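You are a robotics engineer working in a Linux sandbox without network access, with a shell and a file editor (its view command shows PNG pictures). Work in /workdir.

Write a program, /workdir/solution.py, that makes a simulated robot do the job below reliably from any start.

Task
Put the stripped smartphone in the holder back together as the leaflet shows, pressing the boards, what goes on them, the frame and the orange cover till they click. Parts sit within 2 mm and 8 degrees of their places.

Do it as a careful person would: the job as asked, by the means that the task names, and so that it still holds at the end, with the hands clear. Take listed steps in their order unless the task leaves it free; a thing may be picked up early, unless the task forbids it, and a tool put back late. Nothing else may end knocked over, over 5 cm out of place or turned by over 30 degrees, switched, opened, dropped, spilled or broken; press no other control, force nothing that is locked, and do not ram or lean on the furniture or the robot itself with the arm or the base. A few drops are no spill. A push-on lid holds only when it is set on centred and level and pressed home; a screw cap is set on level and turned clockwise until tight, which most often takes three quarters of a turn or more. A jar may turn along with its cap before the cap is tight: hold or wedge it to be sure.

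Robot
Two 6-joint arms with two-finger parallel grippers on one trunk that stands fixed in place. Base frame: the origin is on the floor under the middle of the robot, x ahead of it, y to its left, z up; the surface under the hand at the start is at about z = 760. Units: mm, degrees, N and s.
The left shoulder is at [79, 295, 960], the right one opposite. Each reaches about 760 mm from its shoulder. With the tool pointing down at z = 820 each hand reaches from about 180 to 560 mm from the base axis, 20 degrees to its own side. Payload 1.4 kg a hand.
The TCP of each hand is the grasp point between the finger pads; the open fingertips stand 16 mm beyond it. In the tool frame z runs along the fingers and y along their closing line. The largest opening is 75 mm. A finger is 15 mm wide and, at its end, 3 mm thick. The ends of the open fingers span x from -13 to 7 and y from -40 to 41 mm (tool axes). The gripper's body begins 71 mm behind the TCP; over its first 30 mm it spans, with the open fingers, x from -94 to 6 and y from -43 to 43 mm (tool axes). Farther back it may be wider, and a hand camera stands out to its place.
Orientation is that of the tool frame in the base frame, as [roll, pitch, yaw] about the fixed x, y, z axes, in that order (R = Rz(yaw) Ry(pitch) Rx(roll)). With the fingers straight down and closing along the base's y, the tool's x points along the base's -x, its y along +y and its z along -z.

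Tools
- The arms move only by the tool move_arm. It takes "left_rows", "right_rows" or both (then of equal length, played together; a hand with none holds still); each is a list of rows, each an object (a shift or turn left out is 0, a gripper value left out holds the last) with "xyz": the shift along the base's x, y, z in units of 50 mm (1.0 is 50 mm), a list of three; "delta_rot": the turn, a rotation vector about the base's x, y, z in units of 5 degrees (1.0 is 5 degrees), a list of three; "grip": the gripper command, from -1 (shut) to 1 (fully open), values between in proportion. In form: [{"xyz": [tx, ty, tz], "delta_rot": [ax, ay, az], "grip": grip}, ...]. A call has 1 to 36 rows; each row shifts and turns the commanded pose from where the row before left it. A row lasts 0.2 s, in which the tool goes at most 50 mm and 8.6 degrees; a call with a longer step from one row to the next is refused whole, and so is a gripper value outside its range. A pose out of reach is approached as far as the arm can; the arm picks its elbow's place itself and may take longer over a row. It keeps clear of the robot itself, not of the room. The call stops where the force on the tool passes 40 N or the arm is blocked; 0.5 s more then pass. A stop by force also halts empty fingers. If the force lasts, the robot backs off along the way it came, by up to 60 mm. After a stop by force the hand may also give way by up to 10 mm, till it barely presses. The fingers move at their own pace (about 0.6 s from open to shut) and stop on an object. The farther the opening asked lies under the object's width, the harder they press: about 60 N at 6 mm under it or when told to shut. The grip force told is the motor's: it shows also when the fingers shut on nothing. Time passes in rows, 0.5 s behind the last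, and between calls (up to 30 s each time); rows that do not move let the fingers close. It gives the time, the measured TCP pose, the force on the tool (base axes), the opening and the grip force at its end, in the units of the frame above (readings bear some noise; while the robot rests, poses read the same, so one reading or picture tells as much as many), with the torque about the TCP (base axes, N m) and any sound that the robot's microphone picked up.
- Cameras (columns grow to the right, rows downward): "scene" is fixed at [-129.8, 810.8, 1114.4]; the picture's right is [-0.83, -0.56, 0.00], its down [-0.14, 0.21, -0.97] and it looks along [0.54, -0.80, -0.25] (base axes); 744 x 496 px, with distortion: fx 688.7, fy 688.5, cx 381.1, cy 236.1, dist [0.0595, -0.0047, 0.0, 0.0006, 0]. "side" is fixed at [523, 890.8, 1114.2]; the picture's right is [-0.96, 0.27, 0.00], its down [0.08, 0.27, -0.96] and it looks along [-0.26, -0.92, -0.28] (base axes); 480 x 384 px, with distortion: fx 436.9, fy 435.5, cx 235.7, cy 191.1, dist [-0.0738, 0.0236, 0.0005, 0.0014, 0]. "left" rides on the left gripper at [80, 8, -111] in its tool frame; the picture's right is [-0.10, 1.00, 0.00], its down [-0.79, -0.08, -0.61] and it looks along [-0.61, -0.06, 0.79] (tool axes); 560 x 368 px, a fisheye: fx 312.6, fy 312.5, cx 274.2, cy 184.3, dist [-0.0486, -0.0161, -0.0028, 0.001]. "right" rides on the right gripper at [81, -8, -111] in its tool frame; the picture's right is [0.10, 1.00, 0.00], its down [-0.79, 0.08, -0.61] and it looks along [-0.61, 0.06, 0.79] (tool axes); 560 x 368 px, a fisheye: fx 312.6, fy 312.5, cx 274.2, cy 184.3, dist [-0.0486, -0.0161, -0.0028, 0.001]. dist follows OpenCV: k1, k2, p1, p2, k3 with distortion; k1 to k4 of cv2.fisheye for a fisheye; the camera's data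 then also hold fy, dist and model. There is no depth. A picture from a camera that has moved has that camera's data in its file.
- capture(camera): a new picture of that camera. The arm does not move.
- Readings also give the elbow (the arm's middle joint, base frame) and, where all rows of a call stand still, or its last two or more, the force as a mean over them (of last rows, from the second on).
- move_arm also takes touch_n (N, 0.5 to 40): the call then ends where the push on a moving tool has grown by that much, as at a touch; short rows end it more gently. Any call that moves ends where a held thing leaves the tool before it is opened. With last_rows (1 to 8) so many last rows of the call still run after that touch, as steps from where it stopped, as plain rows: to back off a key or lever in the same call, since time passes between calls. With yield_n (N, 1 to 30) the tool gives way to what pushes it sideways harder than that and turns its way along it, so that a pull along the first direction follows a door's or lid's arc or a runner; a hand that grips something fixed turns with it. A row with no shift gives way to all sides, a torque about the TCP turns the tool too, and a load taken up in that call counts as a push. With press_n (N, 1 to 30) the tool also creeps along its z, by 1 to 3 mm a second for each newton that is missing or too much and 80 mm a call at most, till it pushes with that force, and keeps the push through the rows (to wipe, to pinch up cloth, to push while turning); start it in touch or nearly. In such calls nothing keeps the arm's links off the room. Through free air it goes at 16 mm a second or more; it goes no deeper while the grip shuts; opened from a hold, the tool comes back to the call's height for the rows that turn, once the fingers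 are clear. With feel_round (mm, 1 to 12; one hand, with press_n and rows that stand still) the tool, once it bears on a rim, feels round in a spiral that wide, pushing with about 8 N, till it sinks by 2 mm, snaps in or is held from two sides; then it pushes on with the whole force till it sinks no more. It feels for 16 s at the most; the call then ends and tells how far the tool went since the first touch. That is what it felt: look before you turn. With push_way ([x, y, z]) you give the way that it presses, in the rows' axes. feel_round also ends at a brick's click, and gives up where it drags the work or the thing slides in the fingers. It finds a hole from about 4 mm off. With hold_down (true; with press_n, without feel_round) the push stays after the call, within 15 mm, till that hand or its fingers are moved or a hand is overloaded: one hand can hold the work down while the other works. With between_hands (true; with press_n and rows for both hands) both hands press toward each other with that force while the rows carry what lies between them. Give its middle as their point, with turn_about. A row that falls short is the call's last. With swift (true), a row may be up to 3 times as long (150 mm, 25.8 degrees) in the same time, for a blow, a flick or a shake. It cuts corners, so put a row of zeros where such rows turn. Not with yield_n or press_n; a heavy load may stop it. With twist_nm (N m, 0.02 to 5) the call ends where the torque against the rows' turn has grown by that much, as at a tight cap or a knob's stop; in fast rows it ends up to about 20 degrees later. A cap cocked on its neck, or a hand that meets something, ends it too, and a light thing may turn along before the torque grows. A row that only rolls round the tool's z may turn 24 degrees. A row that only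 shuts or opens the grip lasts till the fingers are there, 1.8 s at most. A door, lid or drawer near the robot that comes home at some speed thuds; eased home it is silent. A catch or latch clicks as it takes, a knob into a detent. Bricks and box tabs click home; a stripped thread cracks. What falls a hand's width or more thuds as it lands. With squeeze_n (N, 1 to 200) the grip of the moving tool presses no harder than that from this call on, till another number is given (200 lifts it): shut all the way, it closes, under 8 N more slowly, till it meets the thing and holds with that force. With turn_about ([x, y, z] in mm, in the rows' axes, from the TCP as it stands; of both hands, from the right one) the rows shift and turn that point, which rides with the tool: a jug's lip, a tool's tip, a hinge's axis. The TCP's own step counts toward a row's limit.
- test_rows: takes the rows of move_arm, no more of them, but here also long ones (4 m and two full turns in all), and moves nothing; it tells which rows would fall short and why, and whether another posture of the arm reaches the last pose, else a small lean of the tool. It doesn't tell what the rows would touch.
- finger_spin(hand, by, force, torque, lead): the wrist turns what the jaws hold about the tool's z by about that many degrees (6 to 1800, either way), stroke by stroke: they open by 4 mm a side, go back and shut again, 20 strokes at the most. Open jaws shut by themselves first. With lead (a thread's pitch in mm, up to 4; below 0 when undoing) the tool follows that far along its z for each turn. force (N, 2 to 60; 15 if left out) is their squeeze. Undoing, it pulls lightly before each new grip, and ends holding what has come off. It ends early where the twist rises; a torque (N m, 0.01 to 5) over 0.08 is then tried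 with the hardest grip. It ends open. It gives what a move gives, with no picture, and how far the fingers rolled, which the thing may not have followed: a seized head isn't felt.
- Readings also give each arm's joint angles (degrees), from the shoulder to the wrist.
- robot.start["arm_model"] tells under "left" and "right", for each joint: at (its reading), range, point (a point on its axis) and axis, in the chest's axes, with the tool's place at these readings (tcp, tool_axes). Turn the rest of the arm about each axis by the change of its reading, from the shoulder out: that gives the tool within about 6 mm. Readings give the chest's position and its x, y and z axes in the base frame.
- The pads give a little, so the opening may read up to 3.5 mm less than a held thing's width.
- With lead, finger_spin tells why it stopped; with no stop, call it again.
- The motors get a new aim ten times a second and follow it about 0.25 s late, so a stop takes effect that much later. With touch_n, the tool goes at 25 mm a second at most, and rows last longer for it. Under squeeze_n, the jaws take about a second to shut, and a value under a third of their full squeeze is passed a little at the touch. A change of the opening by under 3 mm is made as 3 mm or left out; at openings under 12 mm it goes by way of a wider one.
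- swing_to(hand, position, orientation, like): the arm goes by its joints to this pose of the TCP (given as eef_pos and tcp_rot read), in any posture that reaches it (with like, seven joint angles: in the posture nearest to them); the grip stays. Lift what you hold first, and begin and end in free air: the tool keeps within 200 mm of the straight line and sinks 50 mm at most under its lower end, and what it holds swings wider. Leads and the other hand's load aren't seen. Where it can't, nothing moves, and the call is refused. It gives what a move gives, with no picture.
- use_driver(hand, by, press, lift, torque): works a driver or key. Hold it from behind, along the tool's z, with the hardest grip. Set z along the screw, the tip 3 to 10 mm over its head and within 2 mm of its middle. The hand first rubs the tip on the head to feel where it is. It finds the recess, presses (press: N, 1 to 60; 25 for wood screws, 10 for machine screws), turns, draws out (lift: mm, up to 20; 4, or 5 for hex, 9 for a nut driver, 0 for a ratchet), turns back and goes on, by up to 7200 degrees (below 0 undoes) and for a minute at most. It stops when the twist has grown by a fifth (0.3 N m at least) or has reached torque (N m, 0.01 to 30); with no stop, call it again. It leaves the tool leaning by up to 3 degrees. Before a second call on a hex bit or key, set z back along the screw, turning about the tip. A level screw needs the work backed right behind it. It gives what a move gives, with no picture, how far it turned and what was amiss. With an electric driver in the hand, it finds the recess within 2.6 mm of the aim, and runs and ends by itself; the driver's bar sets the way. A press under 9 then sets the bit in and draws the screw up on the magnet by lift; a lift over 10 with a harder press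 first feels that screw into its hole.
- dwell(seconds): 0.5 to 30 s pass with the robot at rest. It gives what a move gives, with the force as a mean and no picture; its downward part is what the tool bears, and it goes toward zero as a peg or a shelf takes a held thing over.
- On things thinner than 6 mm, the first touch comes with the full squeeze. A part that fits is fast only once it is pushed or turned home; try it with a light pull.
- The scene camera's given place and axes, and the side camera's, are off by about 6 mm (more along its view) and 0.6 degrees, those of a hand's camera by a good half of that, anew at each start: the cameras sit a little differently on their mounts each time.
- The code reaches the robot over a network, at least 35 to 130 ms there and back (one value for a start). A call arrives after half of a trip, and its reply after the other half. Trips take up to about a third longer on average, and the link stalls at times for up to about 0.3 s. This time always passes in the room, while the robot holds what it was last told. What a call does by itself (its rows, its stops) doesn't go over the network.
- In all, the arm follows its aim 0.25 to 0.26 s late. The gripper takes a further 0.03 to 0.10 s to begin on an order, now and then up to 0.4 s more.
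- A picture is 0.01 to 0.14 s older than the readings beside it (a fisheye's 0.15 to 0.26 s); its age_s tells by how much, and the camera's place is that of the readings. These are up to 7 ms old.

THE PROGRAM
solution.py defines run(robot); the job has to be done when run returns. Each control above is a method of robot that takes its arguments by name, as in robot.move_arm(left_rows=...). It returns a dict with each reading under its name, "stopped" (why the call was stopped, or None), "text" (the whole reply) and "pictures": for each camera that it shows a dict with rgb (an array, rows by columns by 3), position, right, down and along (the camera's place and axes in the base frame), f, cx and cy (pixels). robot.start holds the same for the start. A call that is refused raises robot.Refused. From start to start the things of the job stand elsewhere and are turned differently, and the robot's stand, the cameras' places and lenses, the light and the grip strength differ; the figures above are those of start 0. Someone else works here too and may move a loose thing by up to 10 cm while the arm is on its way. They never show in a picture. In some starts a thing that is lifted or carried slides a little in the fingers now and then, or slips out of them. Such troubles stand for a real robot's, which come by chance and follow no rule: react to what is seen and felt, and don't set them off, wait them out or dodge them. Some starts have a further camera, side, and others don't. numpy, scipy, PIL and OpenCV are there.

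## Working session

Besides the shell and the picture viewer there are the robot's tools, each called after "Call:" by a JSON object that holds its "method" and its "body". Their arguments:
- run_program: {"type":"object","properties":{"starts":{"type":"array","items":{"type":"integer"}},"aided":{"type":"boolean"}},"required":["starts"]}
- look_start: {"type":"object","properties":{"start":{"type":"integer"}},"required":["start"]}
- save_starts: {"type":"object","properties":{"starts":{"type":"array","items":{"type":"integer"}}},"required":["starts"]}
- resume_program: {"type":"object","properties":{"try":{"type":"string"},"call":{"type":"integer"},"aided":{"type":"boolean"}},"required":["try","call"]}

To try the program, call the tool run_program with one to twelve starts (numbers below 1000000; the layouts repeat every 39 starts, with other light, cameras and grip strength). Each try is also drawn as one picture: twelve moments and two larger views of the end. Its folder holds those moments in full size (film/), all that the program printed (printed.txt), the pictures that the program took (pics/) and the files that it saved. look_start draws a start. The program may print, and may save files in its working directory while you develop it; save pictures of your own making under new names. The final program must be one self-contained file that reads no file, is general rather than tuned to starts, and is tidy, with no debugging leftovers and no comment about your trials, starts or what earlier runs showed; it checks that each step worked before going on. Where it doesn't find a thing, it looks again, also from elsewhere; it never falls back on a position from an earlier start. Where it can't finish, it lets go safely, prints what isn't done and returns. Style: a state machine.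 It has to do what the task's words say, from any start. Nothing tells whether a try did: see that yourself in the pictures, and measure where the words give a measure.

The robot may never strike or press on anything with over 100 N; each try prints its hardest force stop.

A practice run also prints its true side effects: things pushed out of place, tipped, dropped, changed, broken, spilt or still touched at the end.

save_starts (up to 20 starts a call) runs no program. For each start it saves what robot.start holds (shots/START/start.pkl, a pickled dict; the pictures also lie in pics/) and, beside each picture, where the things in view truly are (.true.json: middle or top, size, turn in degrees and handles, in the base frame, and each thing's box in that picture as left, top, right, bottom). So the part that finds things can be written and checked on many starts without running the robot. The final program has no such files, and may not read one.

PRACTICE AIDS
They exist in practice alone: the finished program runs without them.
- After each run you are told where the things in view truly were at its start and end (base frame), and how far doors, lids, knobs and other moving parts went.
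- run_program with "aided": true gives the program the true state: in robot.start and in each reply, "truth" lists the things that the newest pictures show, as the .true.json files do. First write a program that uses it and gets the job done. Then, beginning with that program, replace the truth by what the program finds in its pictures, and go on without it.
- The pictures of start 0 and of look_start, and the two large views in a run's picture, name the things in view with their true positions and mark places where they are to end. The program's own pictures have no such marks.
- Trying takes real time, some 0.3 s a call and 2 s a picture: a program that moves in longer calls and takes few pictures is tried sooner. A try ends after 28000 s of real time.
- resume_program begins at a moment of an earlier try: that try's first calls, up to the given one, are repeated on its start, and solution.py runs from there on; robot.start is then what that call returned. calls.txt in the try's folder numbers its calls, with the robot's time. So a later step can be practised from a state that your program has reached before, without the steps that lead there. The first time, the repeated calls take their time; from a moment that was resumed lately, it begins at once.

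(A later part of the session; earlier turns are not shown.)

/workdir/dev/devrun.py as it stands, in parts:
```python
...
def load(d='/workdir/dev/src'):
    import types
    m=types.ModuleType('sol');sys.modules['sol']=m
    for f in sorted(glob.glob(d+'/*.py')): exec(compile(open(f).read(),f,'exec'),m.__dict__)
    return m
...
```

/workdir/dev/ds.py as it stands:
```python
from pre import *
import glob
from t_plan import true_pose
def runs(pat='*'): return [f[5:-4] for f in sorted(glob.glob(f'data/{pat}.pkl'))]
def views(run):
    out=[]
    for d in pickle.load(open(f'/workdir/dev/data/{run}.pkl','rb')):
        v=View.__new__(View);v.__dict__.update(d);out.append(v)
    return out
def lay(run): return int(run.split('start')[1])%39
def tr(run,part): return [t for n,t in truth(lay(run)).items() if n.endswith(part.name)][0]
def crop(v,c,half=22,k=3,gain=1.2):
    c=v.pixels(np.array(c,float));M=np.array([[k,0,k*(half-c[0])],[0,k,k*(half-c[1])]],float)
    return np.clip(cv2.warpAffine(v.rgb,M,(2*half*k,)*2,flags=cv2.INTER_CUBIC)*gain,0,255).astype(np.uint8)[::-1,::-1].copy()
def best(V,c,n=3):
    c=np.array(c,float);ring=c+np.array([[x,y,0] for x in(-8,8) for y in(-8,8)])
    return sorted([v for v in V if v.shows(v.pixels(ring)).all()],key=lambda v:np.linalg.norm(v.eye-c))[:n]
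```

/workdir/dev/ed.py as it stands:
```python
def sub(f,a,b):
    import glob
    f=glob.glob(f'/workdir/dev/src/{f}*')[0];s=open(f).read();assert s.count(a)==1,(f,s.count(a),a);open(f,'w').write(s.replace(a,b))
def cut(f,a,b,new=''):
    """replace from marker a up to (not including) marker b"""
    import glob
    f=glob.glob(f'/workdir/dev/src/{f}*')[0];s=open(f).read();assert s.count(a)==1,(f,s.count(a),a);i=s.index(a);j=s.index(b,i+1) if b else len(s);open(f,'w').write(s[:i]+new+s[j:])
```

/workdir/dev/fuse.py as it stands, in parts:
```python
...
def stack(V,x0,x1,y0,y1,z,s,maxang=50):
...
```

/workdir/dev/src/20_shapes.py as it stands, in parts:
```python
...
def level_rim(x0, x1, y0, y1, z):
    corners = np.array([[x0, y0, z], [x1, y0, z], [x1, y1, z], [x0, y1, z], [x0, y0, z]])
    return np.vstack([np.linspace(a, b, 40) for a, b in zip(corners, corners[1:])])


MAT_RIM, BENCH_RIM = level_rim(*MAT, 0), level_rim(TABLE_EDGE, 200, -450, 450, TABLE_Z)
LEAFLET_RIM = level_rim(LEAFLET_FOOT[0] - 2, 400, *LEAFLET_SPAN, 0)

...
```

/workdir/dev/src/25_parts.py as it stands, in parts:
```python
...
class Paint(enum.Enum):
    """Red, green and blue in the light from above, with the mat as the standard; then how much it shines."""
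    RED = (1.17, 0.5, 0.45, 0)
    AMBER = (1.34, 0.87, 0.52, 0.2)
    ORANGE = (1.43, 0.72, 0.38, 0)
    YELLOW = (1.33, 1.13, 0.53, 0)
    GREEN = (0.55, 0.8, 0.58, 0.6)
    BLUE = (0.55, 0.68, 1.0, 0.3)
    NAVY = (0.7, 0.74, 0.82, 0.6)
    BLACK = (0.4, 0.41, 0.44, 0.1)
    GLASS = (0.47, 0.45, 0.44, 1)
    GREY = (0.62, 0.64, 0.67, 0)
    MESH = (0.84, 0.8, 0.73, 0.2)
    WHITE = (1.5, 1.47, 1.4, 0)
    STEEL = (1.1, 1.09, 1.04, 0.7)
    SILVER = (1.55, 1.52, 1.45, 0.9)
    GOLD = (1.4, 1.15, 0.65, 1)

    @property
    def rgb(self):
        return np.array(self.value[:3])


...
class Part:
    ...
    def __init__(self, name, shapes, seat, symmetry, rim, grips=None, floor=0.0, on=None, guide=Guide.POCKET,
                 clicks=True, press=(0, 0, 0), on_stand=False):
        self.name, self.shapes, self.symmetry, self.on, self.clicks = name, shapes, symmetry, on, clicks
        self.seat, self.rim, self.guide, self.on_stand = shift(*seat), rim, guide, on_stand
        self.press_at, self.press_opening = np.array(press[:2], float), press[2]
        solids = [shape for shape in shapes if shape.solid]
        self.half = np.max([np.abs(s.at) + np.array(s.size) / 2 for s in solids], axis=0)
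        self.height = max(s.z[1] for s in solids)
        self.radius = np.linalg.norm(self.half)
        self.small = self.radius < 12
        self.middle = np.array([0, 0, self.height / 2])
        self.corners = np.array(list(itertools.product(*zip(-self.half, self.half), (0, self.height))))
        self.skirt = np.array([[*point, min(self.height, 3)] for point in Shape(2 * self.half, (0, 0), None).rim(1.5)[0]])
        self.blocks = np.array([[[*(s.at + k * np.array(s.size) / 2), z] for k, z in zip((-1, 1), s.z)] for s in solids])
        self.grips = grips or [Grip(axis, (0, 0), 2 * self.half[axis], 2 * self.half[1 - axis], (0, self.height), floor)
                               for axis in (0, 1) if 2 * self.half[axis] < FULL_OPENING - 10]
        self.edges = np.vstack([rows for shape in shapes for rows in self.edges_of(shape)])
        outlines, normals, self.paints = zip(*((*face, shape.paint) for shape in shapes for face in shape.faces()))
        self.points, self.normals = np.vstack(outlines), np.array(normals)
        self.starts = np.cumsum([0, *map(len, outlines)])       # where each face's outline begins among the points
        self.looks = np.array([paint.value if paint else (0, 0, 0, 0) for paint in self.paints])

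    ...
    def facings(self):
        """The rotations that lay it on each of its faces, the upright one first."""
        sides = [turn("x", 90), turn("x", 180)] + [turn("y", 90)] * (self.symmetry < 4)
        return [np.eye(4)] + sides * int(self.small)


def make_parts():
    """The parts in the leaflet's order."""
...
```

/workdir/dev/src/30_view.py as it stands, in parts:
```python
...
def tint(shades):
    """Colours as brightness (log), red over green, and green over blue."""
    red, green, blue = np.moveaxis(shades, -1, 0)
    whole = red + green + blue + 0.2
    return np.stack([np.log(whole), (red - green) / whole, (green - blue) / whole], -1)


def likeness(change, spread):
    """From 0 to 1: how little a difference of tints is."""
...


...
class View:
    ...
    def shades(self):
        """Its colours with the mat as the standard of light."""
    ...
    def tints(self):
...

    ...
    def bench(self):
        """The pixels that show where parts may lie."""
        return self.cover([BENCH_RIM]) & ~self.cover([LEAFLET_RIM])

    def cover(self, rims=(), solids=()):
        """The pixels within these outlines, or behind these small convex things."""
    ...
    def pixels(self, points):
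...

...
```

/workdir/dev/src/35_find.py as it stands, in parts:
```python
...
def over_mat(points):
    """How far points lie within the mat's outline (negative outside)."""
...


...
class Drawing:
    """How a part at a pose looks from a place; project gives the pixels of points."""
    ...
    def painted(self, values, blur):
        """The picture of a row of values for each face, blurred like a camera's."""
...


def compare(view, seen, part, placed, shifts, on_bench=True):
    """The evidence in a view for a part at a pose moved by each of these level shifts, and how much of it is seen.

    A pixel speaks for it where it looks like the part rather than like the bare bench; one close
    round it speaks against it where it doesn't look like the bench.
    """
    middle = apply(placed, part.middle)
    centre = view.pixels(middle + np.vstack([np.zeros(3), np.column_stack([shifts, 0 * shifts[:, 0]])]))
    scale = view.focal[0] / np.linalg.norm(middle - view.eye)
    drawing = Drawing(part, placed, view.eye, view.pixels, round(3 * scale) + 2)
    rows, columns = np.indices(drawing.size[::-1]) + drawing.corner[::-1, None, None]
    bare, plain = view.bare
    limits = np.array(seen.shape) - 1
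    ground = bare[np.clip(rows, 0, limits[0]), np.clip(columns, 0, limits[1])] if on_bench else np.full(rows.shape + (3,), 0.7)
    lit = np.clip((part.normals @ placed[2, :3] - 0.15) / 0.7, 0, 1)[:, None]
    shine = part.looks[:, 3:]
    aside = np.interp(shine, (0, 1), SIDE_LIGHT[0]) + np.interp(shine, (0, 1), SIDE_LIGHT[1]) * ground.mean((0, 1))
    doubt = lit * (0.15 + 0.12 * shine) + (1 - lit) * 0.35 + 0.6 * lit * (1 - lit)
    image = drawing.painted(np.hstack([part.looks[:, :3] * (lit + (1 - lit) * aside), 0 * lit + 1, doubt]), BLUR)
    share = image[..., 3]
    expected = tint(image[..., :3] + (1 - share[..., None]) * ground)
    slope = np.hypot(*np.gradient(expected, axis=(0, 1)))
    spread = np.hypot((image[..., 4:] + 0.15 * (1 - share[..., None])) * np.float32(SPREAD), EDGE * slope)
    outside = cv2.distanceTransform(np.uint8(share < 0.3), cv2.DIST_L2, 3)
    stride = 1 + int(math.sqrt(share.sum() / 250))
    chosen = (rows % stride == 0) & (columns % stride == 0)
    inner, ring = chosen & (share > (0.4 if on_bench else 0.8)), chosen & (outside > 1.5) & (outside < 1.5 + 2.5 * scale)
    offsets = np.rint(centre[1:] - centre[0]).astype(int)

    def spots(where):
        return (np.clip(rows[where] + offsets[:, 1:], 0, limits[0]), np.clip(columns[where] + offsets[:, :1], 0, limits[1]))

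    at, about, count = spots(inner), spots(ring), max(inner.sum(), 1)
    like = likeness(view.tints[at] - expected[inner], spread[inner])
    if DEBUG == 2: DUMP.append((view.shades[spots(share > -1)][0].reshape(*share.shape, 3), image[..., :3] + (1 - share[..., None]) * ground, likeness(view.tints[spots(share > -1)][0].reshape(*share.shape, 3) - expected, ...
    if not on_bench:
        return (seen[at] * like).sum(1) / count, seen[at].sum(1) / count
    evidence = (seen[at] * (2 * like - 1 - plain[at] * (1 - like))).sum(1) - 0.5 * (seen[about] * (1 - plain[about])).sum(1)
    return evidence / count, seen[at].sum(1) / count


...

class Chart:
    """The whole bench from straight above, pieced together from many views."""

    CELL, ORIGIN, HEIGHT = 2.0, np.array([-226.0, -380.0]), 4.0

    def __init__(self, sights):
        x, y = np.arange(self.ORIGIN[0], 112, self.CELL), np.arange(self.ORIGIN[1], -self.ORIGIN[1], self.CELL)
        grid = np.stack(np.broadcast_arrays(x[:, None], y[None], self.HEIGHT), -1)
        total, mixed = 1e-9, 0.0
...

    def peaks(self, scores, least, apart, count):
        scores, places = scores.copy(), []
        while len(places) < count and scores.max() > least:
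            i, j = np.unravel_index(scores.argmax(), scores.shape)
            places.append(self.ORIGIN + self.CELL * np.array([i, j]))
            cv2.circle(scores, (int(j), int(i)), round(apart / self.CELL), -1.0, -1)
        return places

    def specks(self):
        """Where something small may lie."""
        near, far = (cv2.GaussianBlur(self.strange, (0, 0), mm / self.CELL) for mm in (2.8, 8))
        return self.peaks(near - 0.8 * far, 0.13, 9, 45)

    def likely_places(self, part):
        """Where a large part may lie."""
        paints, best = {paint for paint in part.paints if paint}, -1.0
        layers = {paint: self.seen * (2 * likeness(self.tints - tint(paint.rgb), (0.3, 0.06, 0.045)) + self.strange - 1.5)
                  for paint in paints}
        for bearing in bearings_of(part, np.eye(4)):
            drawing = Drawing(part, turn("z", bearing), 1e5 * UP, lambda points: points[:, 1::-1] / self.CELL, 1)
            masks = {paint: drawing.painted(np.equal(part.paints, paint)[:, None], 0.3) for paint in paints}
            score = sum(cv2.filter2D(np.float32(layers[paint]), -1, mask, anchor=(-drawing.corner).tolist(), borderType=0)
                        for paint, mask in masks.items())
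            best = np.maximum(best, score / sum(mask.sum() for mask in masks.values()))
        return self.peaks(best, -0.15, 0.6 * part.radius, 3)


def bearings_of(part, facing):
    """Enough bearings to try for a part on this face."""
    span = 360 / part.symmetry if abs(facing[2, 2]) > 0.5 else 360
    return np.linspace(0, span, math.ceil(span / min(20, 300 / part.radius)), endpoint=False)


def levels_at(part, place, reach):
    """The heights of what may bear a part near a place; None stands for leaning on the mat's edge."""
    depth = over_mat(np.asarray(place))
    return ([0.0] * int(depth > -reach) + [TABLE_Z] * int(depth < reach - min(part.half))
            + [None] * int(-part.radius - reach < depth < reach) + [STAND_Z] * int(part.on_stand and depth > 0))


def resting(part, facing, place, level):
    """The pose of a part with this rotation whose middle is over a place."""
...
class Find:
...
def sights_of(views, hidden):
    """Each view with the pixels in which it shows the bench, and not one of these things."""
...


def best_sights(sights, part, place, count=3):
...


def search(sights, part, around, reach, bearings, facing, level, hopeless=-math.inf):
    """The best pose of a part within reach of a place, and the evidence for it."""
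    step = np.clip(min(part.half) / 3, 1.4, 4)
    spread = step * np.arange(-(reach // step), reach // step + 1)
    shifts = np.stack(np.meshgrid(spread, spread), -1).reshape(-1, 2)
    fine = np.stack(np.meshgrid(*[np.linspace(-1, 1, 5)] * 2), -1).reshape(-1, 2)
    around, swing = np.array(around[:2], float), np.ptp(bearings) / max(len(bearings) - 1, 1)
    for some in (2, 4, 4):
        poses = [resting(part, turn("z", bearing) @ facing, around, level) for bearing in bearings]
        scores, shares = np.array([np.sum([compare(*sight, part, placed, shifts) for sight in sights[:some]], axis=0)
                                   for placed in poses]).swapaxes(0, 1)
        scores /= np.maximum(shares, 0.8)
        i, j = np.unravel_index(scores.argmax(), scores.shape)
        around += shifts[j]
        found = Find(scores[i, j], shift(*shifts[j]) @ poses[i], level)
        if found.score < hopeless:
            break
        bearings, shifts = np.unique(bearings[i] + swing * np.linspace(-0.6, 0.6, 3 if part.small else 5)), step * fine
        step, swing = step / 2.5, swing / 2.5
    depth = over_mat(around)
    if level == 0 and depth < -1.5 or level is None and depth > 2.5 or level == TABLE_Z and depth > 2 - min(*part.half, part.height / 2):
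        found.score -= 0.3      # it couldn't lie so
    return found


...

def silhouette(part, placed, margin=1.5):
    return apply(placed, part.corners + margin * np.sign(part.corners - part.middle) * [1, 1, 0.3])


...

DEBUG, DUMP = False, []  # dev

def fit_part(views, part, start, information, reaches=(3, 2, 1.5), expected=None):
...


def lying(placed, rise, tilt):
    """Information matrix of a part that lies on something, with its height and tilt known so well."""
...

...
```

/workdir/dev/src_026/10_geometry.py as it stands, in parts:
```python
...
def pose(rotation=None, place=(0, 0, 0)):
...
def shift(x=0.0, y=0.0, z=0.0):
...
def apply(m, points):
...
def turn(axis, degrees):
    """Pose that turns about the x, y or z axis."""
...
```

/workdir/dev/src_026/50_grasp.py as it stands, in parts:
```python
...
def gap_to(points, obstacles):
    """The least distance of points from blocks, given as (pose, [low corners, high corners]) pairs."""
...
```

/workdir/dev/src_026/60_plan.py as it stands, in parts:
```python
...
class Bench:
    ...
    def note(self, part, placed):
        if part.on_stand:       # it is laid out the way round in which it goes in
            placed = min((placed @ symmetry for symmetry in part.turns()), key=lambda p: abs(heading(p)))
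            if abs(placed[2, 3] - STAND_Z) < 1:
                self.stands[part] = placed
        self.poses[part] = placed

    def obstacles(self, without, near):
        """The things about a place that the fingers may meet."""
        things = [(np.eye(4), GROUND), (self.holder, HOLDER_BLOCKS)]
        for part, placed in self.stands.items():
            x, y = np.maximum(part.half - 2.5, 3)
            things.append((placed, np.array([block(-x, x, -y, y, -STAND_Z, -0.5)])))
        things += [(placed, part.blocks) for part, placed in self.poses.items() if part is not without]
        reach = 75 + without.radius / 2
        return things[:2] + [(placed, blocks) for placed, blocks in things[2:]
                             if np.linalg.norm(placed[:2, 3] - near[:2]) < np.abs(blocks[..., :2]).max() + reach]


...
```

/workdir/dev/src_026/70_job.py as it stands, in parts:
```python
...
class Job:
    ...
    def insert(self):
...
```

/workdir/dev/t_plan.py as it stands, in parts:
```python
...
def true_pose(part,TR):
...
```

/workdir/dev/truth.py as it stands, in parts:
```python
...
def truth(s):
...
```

View /tmp/a.png

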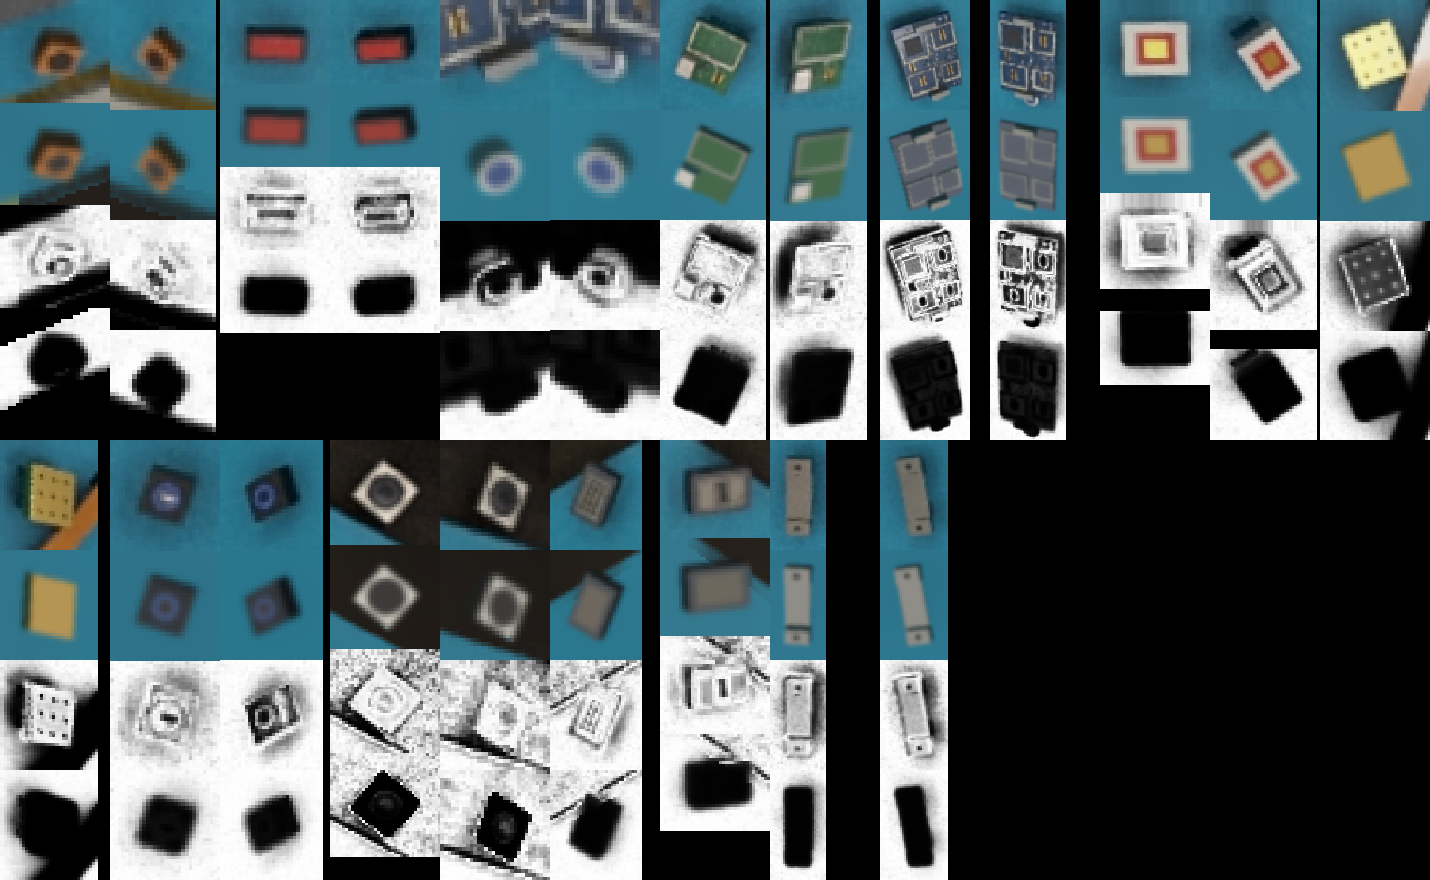

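View /tmp/a.png

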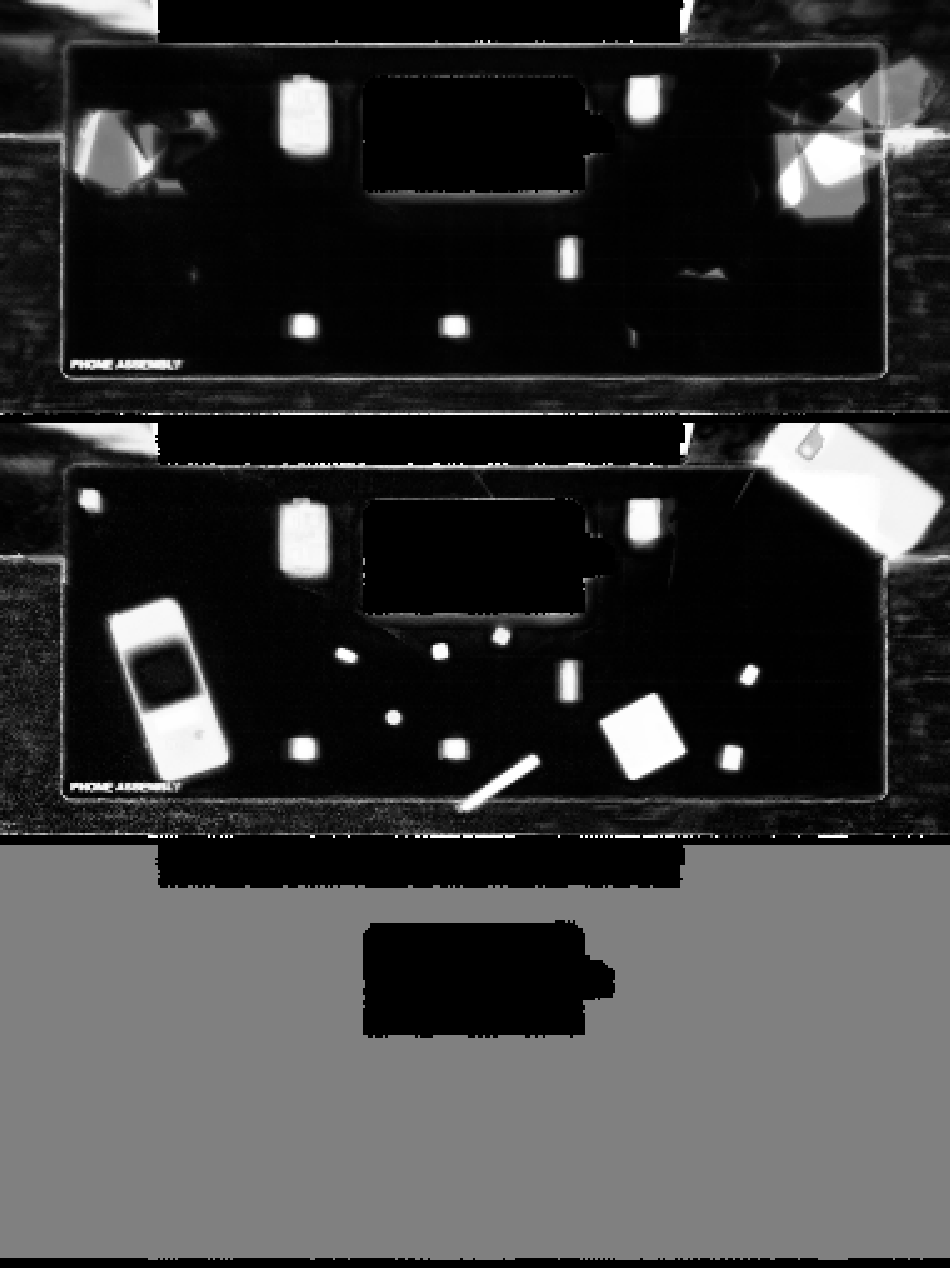

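```bash
cd /workdir/dev; python -m cProfile -s tottime t_stock.py 025_start1 2>&1 | head -40
```

```text
025_start1 12 cpu 93 54 23 5 50 32 36 54 44 26 66 55 59 1 49 34 38
    earpiece [ 68. -67.   3.] e 1.1 dz -0.5 dy 1 tilt 0/0 sc 0.05
    link strip [-103. -178.    3.] e 0.7 dz -0.2 dy -1 tilt 0/0 sc 0.01
         11832607 function calls (11817826 primitive calls) in 94.085 seconds

   Ordered by: internal time

   ncalls  tottime  percall  cumtime  percall filename:lineno(function)
    29335   23.455    0.001   69.290    0.002 35_find.py:36(compare)
      760   15.221    0.020   15.221    0.020 {filter2D}
    30095    5.418    0.000    9.305    0.000 35_find.py:30(painted)
   409880    3.728    0.000    3.728    0.000 {method 'reduce' of 'numpy.ufunc' objects}
    29335    2.673    0.000    3.521    0.000 _function_base_impl.py:994(gradient)
    65330    2.672    0.000    4.076    0.000 30_view.py:98(lens)
    58670    2.519    0.000    4.932    0.000 35_find.py:65(spots)
   218970    2.334    0.000    2.990    0.000 _methods.py:98(_clip)
    29704    2.174    0.000    8.332    0.000 35_find.py:18(__init__)
    30221    2.060    0.000    2.060    0.000 {GaussianBlur}
    29440    1.687    0.000    3.348    0.000 30_view.py:16(likeness)
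    30263    1.656    0.000    1.656    0.000 {resize}
   154260    1.643    0.000    1.731    0.000 10_geometry.py:35(apply)
    29452    1.576    0.000    3.593    0.000 30_view.py:9(tint)
    29440    1.539    0.000    1.539    0.000 {built-in method numpy._core._multiarray_umath.c_einsum}
    29335    1.193    0.000    1.193    0.000 {distanceTransform}
   101792    1.107    0.000    1.956    0.000 _linalg.py:2623(norm)
   168210    1.066    0.000    1.066    0.000 {fillPoly}
    95154    0.866    0.000    1.907    0.000 10_geometry.py:31(inverse)
      977    0.778    0.001   72.187    0.074 35_find.py:169(search)
   167456    0.732    0.000    0.973    0.000 _twodim_base_impl.py:176(eye)
    31409    0.690    0.000    0.736    0.000 shape_base.py:380(stack)
   102963    0.653    0.000    0.929    0.000 numeric.py:1420(normalize_axis_tuple)
       84    0.624    0.007    1.153    0.014 30_view.py:22(average)
   226638    0.596    0.000    0.596    0.000 {built-in method numpy.zeros}
   218970    0.549    0.000    4.057    0.000 fromnumeric.py:2241(clip)
    29335    0.526    0.000    0.847    0.000 numeric.py:1779(indices)
   201245    0.514    0.000    0.514    0.000 getlimits.py:698(__init__)
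   151789    0.481    0.000    1.386    0.000 10_geometry.py:19(pose)
    35671    0.462    0.000    1.938    0.000 _methods.py:117(_mean)
   170995    0.448    0.000    0.448    0.000 {method 'astype' of 'numpy.ndarray' objects}
    36814    0.420    0.000    1.352    0.000 numeric.py:1482(moveaxis)
```

```bash
cd /workdir/dev; cat > mktrue.py <<'E'
"""fit true poses in each run's survey views -> data_true.pkl {run:{part:pose}}"""
from ds import *
out={}
for run in runs():
    V=views(run);parts=make_parts();TR=truth(lay(run));SG=sights_of(V,[HOLDER_CORNERS,KNOB_CORNERS]);out[run]={}
    for p in parts:
        q,tilt=true_pose(p,TR)
        if tilt>2: continue
        if not p.on_stand: q[2,3]=0 if q[2,3]>-3 else -6
        sg=best_sights(SG,p,q[:2,3],3)
        if not sg: continue
        f=search(sg,p,q[:2,3],2,np.array([0.]),q,q[2,3]);out[run][p.name]=(fit_part([v for v,_ in sg],p,f.pose,lying(f.pose,.03,.05),(1.5,1.5)).pose,[V.index(v) for v,_ in sg])
pickle.dump(out,open('data_true.pkl','wb'))
E
cat > colres.py <<'E'
from ds import *
from collections import defaultdict
T=pickle.load(open('data_true.pkl','rb'));parts={p.name:p for p in make_parts()};R=defaultdict(list)
for run in runs()[::2]:
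    V=views(run)
    for n,(q,idx) in T[run].items():
        p=parts[n]
        for v in (V[i] for i in idx):
            d=Drawing(p,q,v.eye,v.pixels,3);rows,cols=np.indices(d.size[::-1])+d.corner[::-1,None,None];rows=np.clip(rows,0,367);cols=np.clip(cols,0,559)
            top=p.normals@q[2,:3]>.9
            for paint in set(p.paints)-{None}:
              for up in (True,False):
                m=(d.painted((np.equal(p.paints,paint)&(top==up))[:,None],.9)>.8)&v.free[rows,cols]
                if m.sum()>3: c=v.shades[rows,cols][m];R[n,paint.name,up].append((np.median(c,0),c))
for k,x in R.items():
    if len(x)<10: continue
    m=np.array([a for a,_ in x]);t=tint(m);allt=np.vstack([tint(c)[np.random.randint(len(c),size=20)] for _,c in x]);s=lambda a:np.diff(np.percentile(a,[10,90],axis=0),axis=0)[0]/2.56
    print(f'{k[0][:9]:9} {k[1]:6} {"top" if k[2] else "sid"} n{len(x):3}',np.median(m,0),'model',Paint[k[1]].rgb if k[2] else (np.median(m,0)/Paint[k[1]].rgb),'view sd',(s(t)*100).round(1),'px sd',(s(allt)*100).round(1))
E
time python mktrue.py; python colres.py
```

```text
headphone WHITE  top n 40 [1.45 1.38 1.22] model [1.5  1.47 1.4 ] view sd [3.8 0.9 0.9] px sd [5.4 1.3 1.4]
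headphone WHITE  sid n 57 [0.37 0.46 0.48] model [0.25 0.31 0.34] view sd [26.   5.1  2.3] px sd [35.9  6.7  3. ]
selfie ca GLASS  top n 78 [0.53 0.39 0.31] model [0.47 0.45 0.44] view sd [22.4  3.1  2.5] px sd [26.   4.8  3.5]
selfie ca AMBER  sid n 55 [0.35 0.3  0.25] model [0.26 0.34 0.49] view sd [22.6  5.9  5.7] px sd [26.3 10.4  7.3]
earpiece  RED    top n 84 [1.14 0.47 0.45] model [1.17 0.5  0.45] view sd [5.  3.4 0.4] px sd [6.1 4.9 0.6]
earpiece  BLACK  sid n 57 [0.03 0.13 0.17] model [0.07 0.31 0.38] view sd [34.5  4.4  1.9] px sd [41.2  7.3  2.6]
vibration BLUE   top n 83 [0.49 0.63 0.95] model [0.55 0.68 1.  ] view sd [6.4 1.2 1.7] px sd [9.8 1.9 3.5]
vibration SILVER sid n 33 [0.22 0.48 0.56] model [0.14 0.32 0.38] view sd [11.1  8.2  1.9] px sd [18.   8.2  2.4]
charging  GREEN  top n 86 [0.53 0.76 0.57] model [0.55 0.8  0.58] view sd [25.   5.3  3.3] px sd [26.1  5.5  3.7]
charging  SILVER top n 85 [1.46 1.45 1.36] model [1.55 1.52 1.45] view sd [14.5  1.   0.6] px sd [14.6  1.3  0.7]
charging  SILVER sid n 47 [0.74 0.78 0.68] model [0.48 0.51 0.47] view sd [21.2  2.1  1.7] px sd [32.6  2.8  2.5]
logic boa STEEL  top n 84 [1.06 1.09 1.11] model [1.1  1.09 1.04] view sd [6.8 0.9 0.5] px sd [8.9 1.2 0.6]
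logic boa STEEL  sid n 86 [0.34 0.4  0.42] model [0.31 0.37 0.4 ] view sd [12.5  2.3  1.6] px sd [25.3  3.3  2.6]
logic boa NAVY   top n 87 [0.64 0.69 0.75] model [0.7  0.74 0.82] view sd [19.3  2.   2.4] px sd [26.8  2.8  3.4]
sim reade WHITE  top n 87 [1.51 1.47 1.42] model [1.5  1.47 1.4 ] view sd [5.  0.9 0.3] px sd [7.8 1.9 0.6]
sim reade RED    top n 36 [1.22 0.65 0.5 ] model [1.17 0.5  0.45] view sd [9.9 4.8 1.7] px sd [12.9  6.3  2.7]
sim reade GOLD   top n 87 [1.36 0.99 0.47] model [1.4  1.15 0.65] view sd [23.5  3.6  1.1] px sd [24.   4.8  2.7]
shield ca GOLD   top n 87 [1.32 1.12 0.59] model [1.4  1.15 0.65] view sd [22.4  2.8  1.6] px sd [23.9  3.3  3. ]
shield ca GOLD   sid n 24 [0.23 0.43 0.29] model [0.17 0.38 0.45] view sd [11.2  5.6  1.6] px sd [15.2  5.8  3.7]
wide came BLACK  sid n 61 [0.04 0.17 0.21] model [0.1  0.41 0.47] view sd [22.5  3.5  2.5] px sd [34.9  5.2  2.7]
main came SILVER sid n 65 [0.19 0.49 0.55] model [0.12 0.32 0.38] view sd [13.7  5.3  1.5] px sd [16.2  7.2  2.3]
main came GLASS  top n 86 [0.44 0.45 0.44] model [0.47 0.45 0.44] view sd [15.2  1.1  0.5] px sd [25.9  1.4  1.1]
loudspeak GREY   top n 63 [0.56 0.61 0.63] model [0.62 0.64 0.67] view sd [6.5 1.5 0.6] px sd [9.9 2.8 1.6]
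loudspeak GREY   sid n 63 [0.14 0.23 0.28] model [0.22 0.37 0.42] view sd [41.9  6.   2.2] px sd [46.1  7.4  3.2]
loudspeak MESH   top n 87 [0.81 0.78 0.71] model [0.84 0.8  0.73] view sd [8.4 1.  0.5] px sd [12.9  1.1  0.8]
battery   WHITE  top n 87 [1.43 1.46 1.42] model [1.5  1.47 1.4 ] view sd [5.6 1.  0.4] px sd [12.9  1.1  0.5]
battery   YELLOW top n 85 [1.36 1.13 0.47] model [1.33 1.13 0.53] view sd [8.3 2.4 5.2] px sd [10.2  2.9  6.3]
battery   WHITE  sid n 40 [0.48 0.57 0.59] model [0.32 0.38 0.42] view sd [19.8  3.6  7.7] px sd [23.2  4.6  8. ]
connector STEEL  top n 87 [0.95 0.91 0.83] model [1.1  1.09 1.04] view sd [13.3  1.   0.4] px sd [14.   1.4  0.8]
mid frame GREY   top n 78 [0.62 0.64 0.66] model [0.62 0.64 0.67] view sd [8.9 0.9 0.4] px sd [12.3  1.   0.7]
mid frame GREY   sid n 63 [0.09 0.22 0.29] model [0.14 0.35 0.43] view sd [21.9  2.9  1.1] px sd [27.4  5.4  2.2]
mid frame WHITE  top n 77 [1.68 1.68 1.61] model [1.5  1.47 1.4 ] view sd [5.3 0.7 0.3] px sd [7.3 0.7 0.4]
rear cove BLACK  top n 79 [0.42 0.39 0.37] model [0.4  0.41 0.44] view sd [9.4 1.7 0.7] px sd [12.6  6.1  2.6]
rear cove ORANGE top n 81 [1.44 0.72 0.35] model [1.43 0.72 0.38] view sd [2.9 1.9 0.8] px sd [5.9 2.3 1.3]
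rear cove ORANGE sid n 79 [0.49 0.27 0.15] model [0.35 0.38 0.41] view sd [14.1  3.3  1.7] px sd [16.6  7.9  4.2]
selfie ca AMBER  top n 56 [1.13 0.8  0.53] model [1.34 0.87 0.52] view sd [7.3 2.2 2.3] px sd [9.7 3.5 2.8]
wide came BLACK  top n 72 [0.35 0.4  0.45] model [0.4  0.41 0.44] view sd [17.2  1.4  1.8] px sd [19.8  3.2  2.7]
main came SILVER top n 74 [1.47 1.47 1.4 ] model [1.55 1.52 1.45] view sd [12.3  1.1  0.8] px sd [13.3  1.4  0.9]
link stri SILVER top n 63 [1.42 1.38 1.26] model [1.55 1.52 1.45] view sd [11.9  1.1  0.9] px sd [15.9  1.8  1.4]
link stri AMBER  top n 63 [1.33 0.86 0.47] model [1.34 0.87 0.52] view sd [11.5  2.9  3.4] px sd [12.2  4.9  4.2]
link stri SILVER sid n 47 [0.49 0.65 0.44] model [0.32 0.43 0.3 ] view sd [56.  11.6  7.4] px sd [70.8 13.5  8.1]
sim reade WHITE  sid n 12 [0.36 0.49 0.52] model [0.24 0.33 0.37] view sd [10.6  1.4  0.7] px sd [15.9  2.7  1.3]
connector STEEL  sid n 10 [0.55 0.59 0.54] model [0.5  0.54 0.52] view sd [31.9  9.2  3.3] px sd [34.9  9.6  3.9]
real	2m22.035s
user	2m18.529s
sys	0m3.458s
```

```bash
cd /workdir/dev; cat > /tmp/e.py <<'E'
import sys; sys.path.insert(0,'/workdir/dev')
from ed import *
sub('25','NAVY = (0.7, 0.74, 0.82, 0.6)','NAVY = (0.6, 0.66, 0.76, 0.9)')
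sub('25','GREEN = (0.55, 0.8, 0.58, 0.6)','GREEN = (0.53, 0.77, 0.57, 0.9)')
sub('25','STEEL = (1.1, 1.09, 1.04, 0.7)','STEEL = (1.02, 1.0, 0.95, 0.5)')
sub('25','GOLD = (1.4, 1.15, 0.65, 1)','GOLD = (1.4, 1.17, 0.6, 1)')
sub('25','BLACK = (0.4, 0.41, 0.44, 0.1)','BLACK = (0.39, 0.39, 0.42, 0.4)')
sub('25','AMBER = (1.34, 0.87, 0.52, 0.2)','AMBER = (1.3, 0.85, 0.5, 0.3)')
sub('25','WHITE = (1.5, 1.47, 1.4, 0)','WHITE = (1.52, 1.5, 1.42, 0)')
cut('35','def compare(view','class Chart:','''def compare(view, seen, part, placed, shifts, on_bench=True):
    """The evidence in a view for a part at a pose moved by each of these level shifts, and how much of it is seen.

    It is the mean log odds of its pixels against their showing the bare bench or just anything.
    Pixels close round it that don't look like the bench speak against it.
    """
    middle = apply(placed, part.middle)
    centre = view.pixels(middle + np.vstack([np.zeros(3), np.column_stack([shifts, 0 * shifts[:, 0]])]))
    scale = view.focal[0] / np.linalg.norm(middle - view.eye)
    drawing = Drawing(part, placed, view.eye, view.pixels, round(3 * scale) + 2)
    columns, rows = (start + np.arange(size) for start, size in zip(drawing.corner, drawing.size))
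    bare, plain = view.bare if on_bench else (np.full_like(view.shades, 0.7), np.zeros(seen.shape))
    ground = bare.take(rows, 0, mode="clip").take(columns, 1, mode="clip")
    lit = np.clip((part.normals @ placed[2, :3] - 0.15) / 0.7, 0, 1)[:, None]
    shine = part.looks[:, 3:]
    aside = 0.19 - 0.12 * shine + (0.13 + 0.14 * shine) * cv2.mean(ground)[:3]      # the light on upright faces
    doubt = lit * (0.13 + 0.12 * shine) + (1 - lit) * 0.35 + 0.6 * lit * (1 - lit)
    image = drawing.painted(np.hstack([part.looks[:, :3] * (lit + (1 - lit) * aside), 0 * lit + 1, doubt]), 0.9)
    share = image[..., 3:4]
    expected = tint(image[..., :3] + (1 - share) * ground)
    slope = cv2.magnitude(*(cv2.Sobel(expected, -1, *way, ksize=1) for way in ((1, 0), (0, 1))))
    spread = cv2.magnitude((image[..., 4:] + 0.15 * (1 - share)) * np.float32([1, 0.2, 0.14]), 0.3 * slope)
    outside = cv2.distanceTransform(np.uint8(share < 0.3), cv2.DIST_L2, 3)
    stride = 1 + int(math.sqrt(share.sum() / 250))
    chosen = (rows[:, None] % stride == 0) & (columns % stride == 0)
    inner = chosen & (share[..., 0] > (0.4 if on_bench else 0.8))
    offsets = np.rint(centre[1:] - centre[0]).astype(int)

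    def spots(where):
        v, u = np.nonzero(where)
        return np.ravel_multi_index((rows[v] + offsets[:, 1:], columns[u] + offsets[:, :1]), seen.shape, "clip")

    at, about = spots(inner), spots(chosen & (outside > 1.5) & (outside < 1.5 + 2.5 * scale))
    like = likeness(view.tints.reshape(-1, 3).take(at, 0) - expected[inner], spread[inner])
    shown, count = seen.take(at), max(inner.sum(), 1)
    if on_bench:
        like = 0.45 * np.log(0.1 + like / spread[inner].prod(1) / (ANYTHING + BENCH * plain.take(at)))
    clutter = (seen.take(about) * (1 - plain.take(about))).sum(1) * on_bench
    return ((shown * like).sum(1) - RING * clutter) / count, shown.sum(1) / count


ANYTHING, BENCH, RING = 150, 3000, 0.5


''')
cut('35','    def peaks(self','def bearings_of','''    def peaks(self, scores, least, apart, count):
        """The cells with the highest scores."""
        scores, cells = scores.copy(), []
        while len(cells) < count and scores.max() > least:
            cells.append(np.unravel_index(scores.argmax(), scores.shape))
            cv2.circle(scores, tuple(map(int, cells[-1][::-1])), round(apart / self.CELL), -1.0, -1)
        return cells

    def specks(self, count):
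        """Where something small may lie."""
        near, far = (cv2.GaussianBlur(self.strange, (0, 0), mm / self.CELL) for mm in (2.8, 8))
        return [self.ORIGIN + self.CELL * np.array(cell) for cell in self.peaks(near - 0.8 * far, 0.13, 9, count)]

    def likely_lies(self, part):
        """Where a large part may lie, and at which bearings."""
        paints, scores = {paint for paint in part.paints if paint}, []
        layers = {paint: np.float32(self.seen * (2 * likeness(self.tints - tint(paint.rgb), (0.3, 0.06, 0.045)) + self.strange - 1.5))
                  for paint in paints}
        bearings = np.arange(0, 360 / part.symmetry, 12)
        for bearing in bearings:
            drawing = Drawing(part, turn("z", bearing), 1e5 * UP, lambda points: points[:, 1::-1] / self.CELL, 1)
            masks = {paint: drawing.painted(np.equal(part.paints, paint)[:, None], 0.3) for paint in paints}
            score = sum(cv2.filter2D(layers[paint], -1, mask, anchor=(-drawing.corner).tolist(), borderType=0)
                        for paint, mask in masks.items())
            scores.append(score / sum(mask.sum() for mask in masks.values()))
        return [(self.ORIGIN + self.CELL * np.array(cell), bearings[np.argmax(scores, 0)[cell]])
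                for cell in self.peaks(np.max(scores, 0), -0.15, 0.6 * part.radius, 3)]


''')
cut('35','def bearings_of','def levels_at')
cut('35','def search(sights','def silhouette','''def search(sights, part, around, reach, bearings, swing, facing, level, hopeless=-math.inf):
    """The best pose of a part within reach of a place and within a swing of these bearings, and the evidence for it."""
    step = np.clip(min(part.half) / 3, 1.4, 4)
    spread = step * np.arange(-(reach // step), reach // step + 1)
    shifts = np.stack(np.meshgrid(spread, spread), -1).reshape(-1, 2)
    fine = np.stack(np.meshgrid(*[np.linspace(-1, 1, 5)] * 2), -1).reshape(-1, 2)
    around = np.array(around[:2], float)
    for some, slack in ((1, 0.4), (2, 0.2), (4, 0)):
        poses = [resting(part, turn("z", bearing) @ facing, around, level) for bearing in bearings]
        scores, shares = np.array([np.sum([compare(*sight, part, placed, shifts) for sight in sights[:some]], axis=0)
                                   for placed in poses]).swapaxes(0, 1)
        scores /= np.maximum(shares, 0.8)
        i, j = np.unravel_index(scores.argmax(), scores.shape)
        around += shifts[j]
        found = Find(scores[i, j], shift(*shifts[j]) @ poses[i], level)
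        if found.score < hopeless - slack:
            break
        bearings, shifts = bearings[i] + swing * np.array([-0.67, 0, 0.67]), step * fine
        step, swing = step / 2.5, swing / 3
    depth = over_mat(around)
    if level == 0 and depth < -1.5 or level is None and depth > 2.5 or level == TABLE_Z and depth > 2 - min(*part.half, part.height / 2):
        found.score -= 0.3      # it couldn't lie so
    return found


def search_lies(sights, part, place, bearing, facings, least):
    """The best way for a part to lie near a place; the plain ways are preferred."""
    best, reach = Find(least, None, None), 5 if part.small else 8
    for facing, level in itertools.product(facings, levels_at(part, place, reach) if sights else []):
        span = 360 / part.symmetry if abs(facing[2, 2]) > 0.5 else 180 if part.symmetry < 4 and facing[0, 0] > 0.5 else 360
        bearings = np.arange(0, span, 30) if part.small else bearing + np.add.outer(np.arange(0, span, 180), (-6, 0, 6)).ravel()
        find = search(sights, part, place, reach, bearings, 15 if part.small else 3, facing, level, best.score)
        find.score -= 0.08 * (facing[2, 2] < 0.5) + 0.05 * (level is None) + 0.05 * (part.on_stand and level != STAND_Z)
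        best = max(best, find, key=lambda f: f.score)
    return best


''')
sub('35','''else 180 if part.symmetry < 4 and facing[0, 0] > 0.5 else 360''','else 360')
cut('35','def silhouette','DEBUG, DUMP','''def silhouettes(part, placed):
    """The corners of a part, and of its stand if it is on one, with a margin."""
    corners = apply(placed, part.corners + np.sign(part.corners - part.middle) * [1.5, 1.5, 0.5])
    return [corners] + [apply(placed, np.array(list(itertools.product(*part.stand.T))))] * int(on_stand(part, placed))


def on_stand(part, placed):
    return part.on_stand and abs(placed[2, 3] - STAND_Z) < 1


def take_stock(views, parts, hidden, shunned):
    """Finds these parts in the views, the large ones first; shunned are (part, place) pairs known to be wrong."""
    found, hidden = {}, list(hidden)
    for least, faces, small in ((0.3, 1, False), (0.6, 1, True), (0.1, 4, True)):
        missing = [part for part in parts if part not in found and (small or not part.small)]
        if not missing:
            continue
        sights, offers = sights_of(views, hidden), []
        chart = Chart(sights)
        specks = [(place, 0) for place in chart.specks(len(missing) + 7)]
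        for part in missing:
            for place, bearing in specks if part.small else chart.likely_lies(part):
                if all(np.linalg.norm(place - at) > 8 for other, at in shunned if other is part):
                    find = search_lies(best_sights(sights, part, place), part, place, bearing, part.facings()[:faces], least)
                    if DEBUG and find.pose is not None: print(faces, part.name, place, round(find.score, 2), find.level, find.pose[2, :3])  # dev
                    offers += [(find, part)] * (find.pose is not None)
        for find, part in sorted(offers, key=lambda offer: -offer[0].score):
            middle = apply(find.pose, part.middle)[None]
            if part not in found and all(gap_to(middle, [(other.pose, p.blocks)]) > 2 for p, other in found.items()):
                found[part] = find
                hidden += silhouettes(part, find.pose)
    return found


''')
sub('25','''        self.blocks = np.array(''','''        self.stand = np.array([[*-np.maximum(self.half - 2.5, 3), -STAND_Z], [*np.maximum(self.half - 2.5, 3), -0.5]])
        self.blocks = np.array(''')
sub('50','''            if abs(placed[2, 3] - STAND_Z) < 1:
''','''            if on_stand(part, placed):
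''')
cut('50','        for part, placed in self.stands.items():','        things += [(placed, part.blocks)','''        things += [(placed, part.stand[None]) for part, placed in self.stands.items()]
''')
sub('20','''LEAFLET_RIM = level_rim(LEAFLET_FOOT[0] - 2, 400, *LEAFLET_SPAN, 0)''','''LEAFLET_RIM = level_rim(LEAFLET_FOOT[0] - 2, 400, LEAFLET_SPAN[0] - 4, LEAFLET_SPAN[1] + 4, 0)
LEAFLET_FACE = LEAFLET_RIM + (LEAFLET_RIM[:, :1] - LEAFLET_FOOT[0]) * [-0.5, 0, 0.866]''')
sub('30','self.cover([LEAFLET_RIM])','self.cover([LEAFLET_RIM, LEAFLET_FACE])')
E
python /tmp/e.py; python t_stock.py 025_start1 -d
```

```text
1 charging board [  36. -136.] 0.77 6.8 [0. 0. 1.]
1 charging board [  26. -138.] 0.77 6.8 [0. 0. 1.]
1 logic board [ 20. 136.] 0.66 6.8 [0. 0. 1.]
1 logic board [-18. 310.] 0.54 6.8 [0. 0. 1.]
1 logic board [-20. 292.] 0.53 6.8 [0. 0. 1.]
1 battery [-162. -154.] 1.69 0.0 [0. 0. 1.]
1 battery [-184. -156.] 1.32 0.0 [0. 0. 1.]
1 battery [-12. 300.] 0.36 0.0 [0. 0. 1.]
1 link strip [-104. -178.] 1.01 0.0 [0. 0. 1.]
1 connector clip [  4. 138.] 0.38 6.8 [0. 0. 1.]
1 connector clip [ 14. 136.] 0.42 6.8 [0. 0. 1.]
1 connector clip [-156. -170.] 0.64 0.0 [0. 0. 1.]
1 mid frame [ 12. 270.] 1.1 0.0 [0. 0. 1.]
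1 rear cover [ -26. -306.] 1.59 0.0 [0. 0. 1.]
1 rear cover [ -24. -352.] 0.91 None [-0.01 -0.07  1.  ]
1 rear cover [ -28. -260.] 0.81 0.0 [0. 0. 1.]
1 headphone module [-94. -94.] 0.98 0.0 [0. 0. 1.]
1 vibration motor [-184.  128.] 0.65 0.0 [0. 0. 1.]
1 sim reader [-150.   16.] 1.3 6.8 [0. 0. 1.]
1 shield can [-150.  134.] 0.8 6.8 [0. 0. 1.]
1 main camera [-144.  166.] 0.79 0.0 [0. 0. 1.]
1 loudspeaker [  56. -228.] 0.88 0.0 [0. 0. 1.]
1 loudspeaker [  62. -236.] 0.88 0.0 [0. 0. 1.]
1 loudspeaker [-106.  -76.] 0.65 0.0 [0. 0. 1.]
1 loudspeaker [-86. -76.] 0.65 0.0 [0. 0. 1.]
1 connector clip [-94. -76.] 1.06 6.8 [0. 0. 1.]
4 selfie camera [70. 46.] 0.5 0.0 [0. 0. 1.]
4 earpiece [ 70. -68.] 0.54 0.0 [0. 0. 1.]
4 wide camera [-78. 170.] 0.59 0.0 [0. 0. 1.]
025_start1 12 cpu 16 98 50 54 65 77 66 130 80 59 79 88 169 101 106 110 159
    earpiece [ 68. -67.   3.] e 1.2 dz -0.5 dy 14 tilt 0/0 sc 0.54
    logic board [ 15. 135.  10.] e 0.3 dz 0.1 dy -179 tilt 0/0 sc 0.66Traceback (most recent call last):
  File "/tmp/e.py", line 162, in <module>
    sub('50','''            if abs(placed[2, 3] - STAND_Z) < 1:
    ~~~^^^^^^^^^^^^^^^^^^^^^^^^^^^^^^^^^^^^^^^^^^^^^^^^^^^^^^^^
    ''','''            if on_stand(part, placed):
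    ^^^^^^^^^^^^^^^^^^^^^^^^^^^^^^^^^^^^^^^^^^^^^
    ''')
    ^^^^
  File "/workdir/dev/ed.py", line 3, in sub
    f=glob.glob(f'/workdir/dev/src/{f}*')[0];s=open(f).read();assert s.count(a)==1,(f,s.count(a),a);open(f,'w').write(s.replace(a,b))
                                                                     ^^^^^^^^^^^^^
AssertionError: ('/workdir/dev/src/50_grasp.py', 0, '            if abs(placed[2, 3] - STAND_Z) < 1:\n')
```

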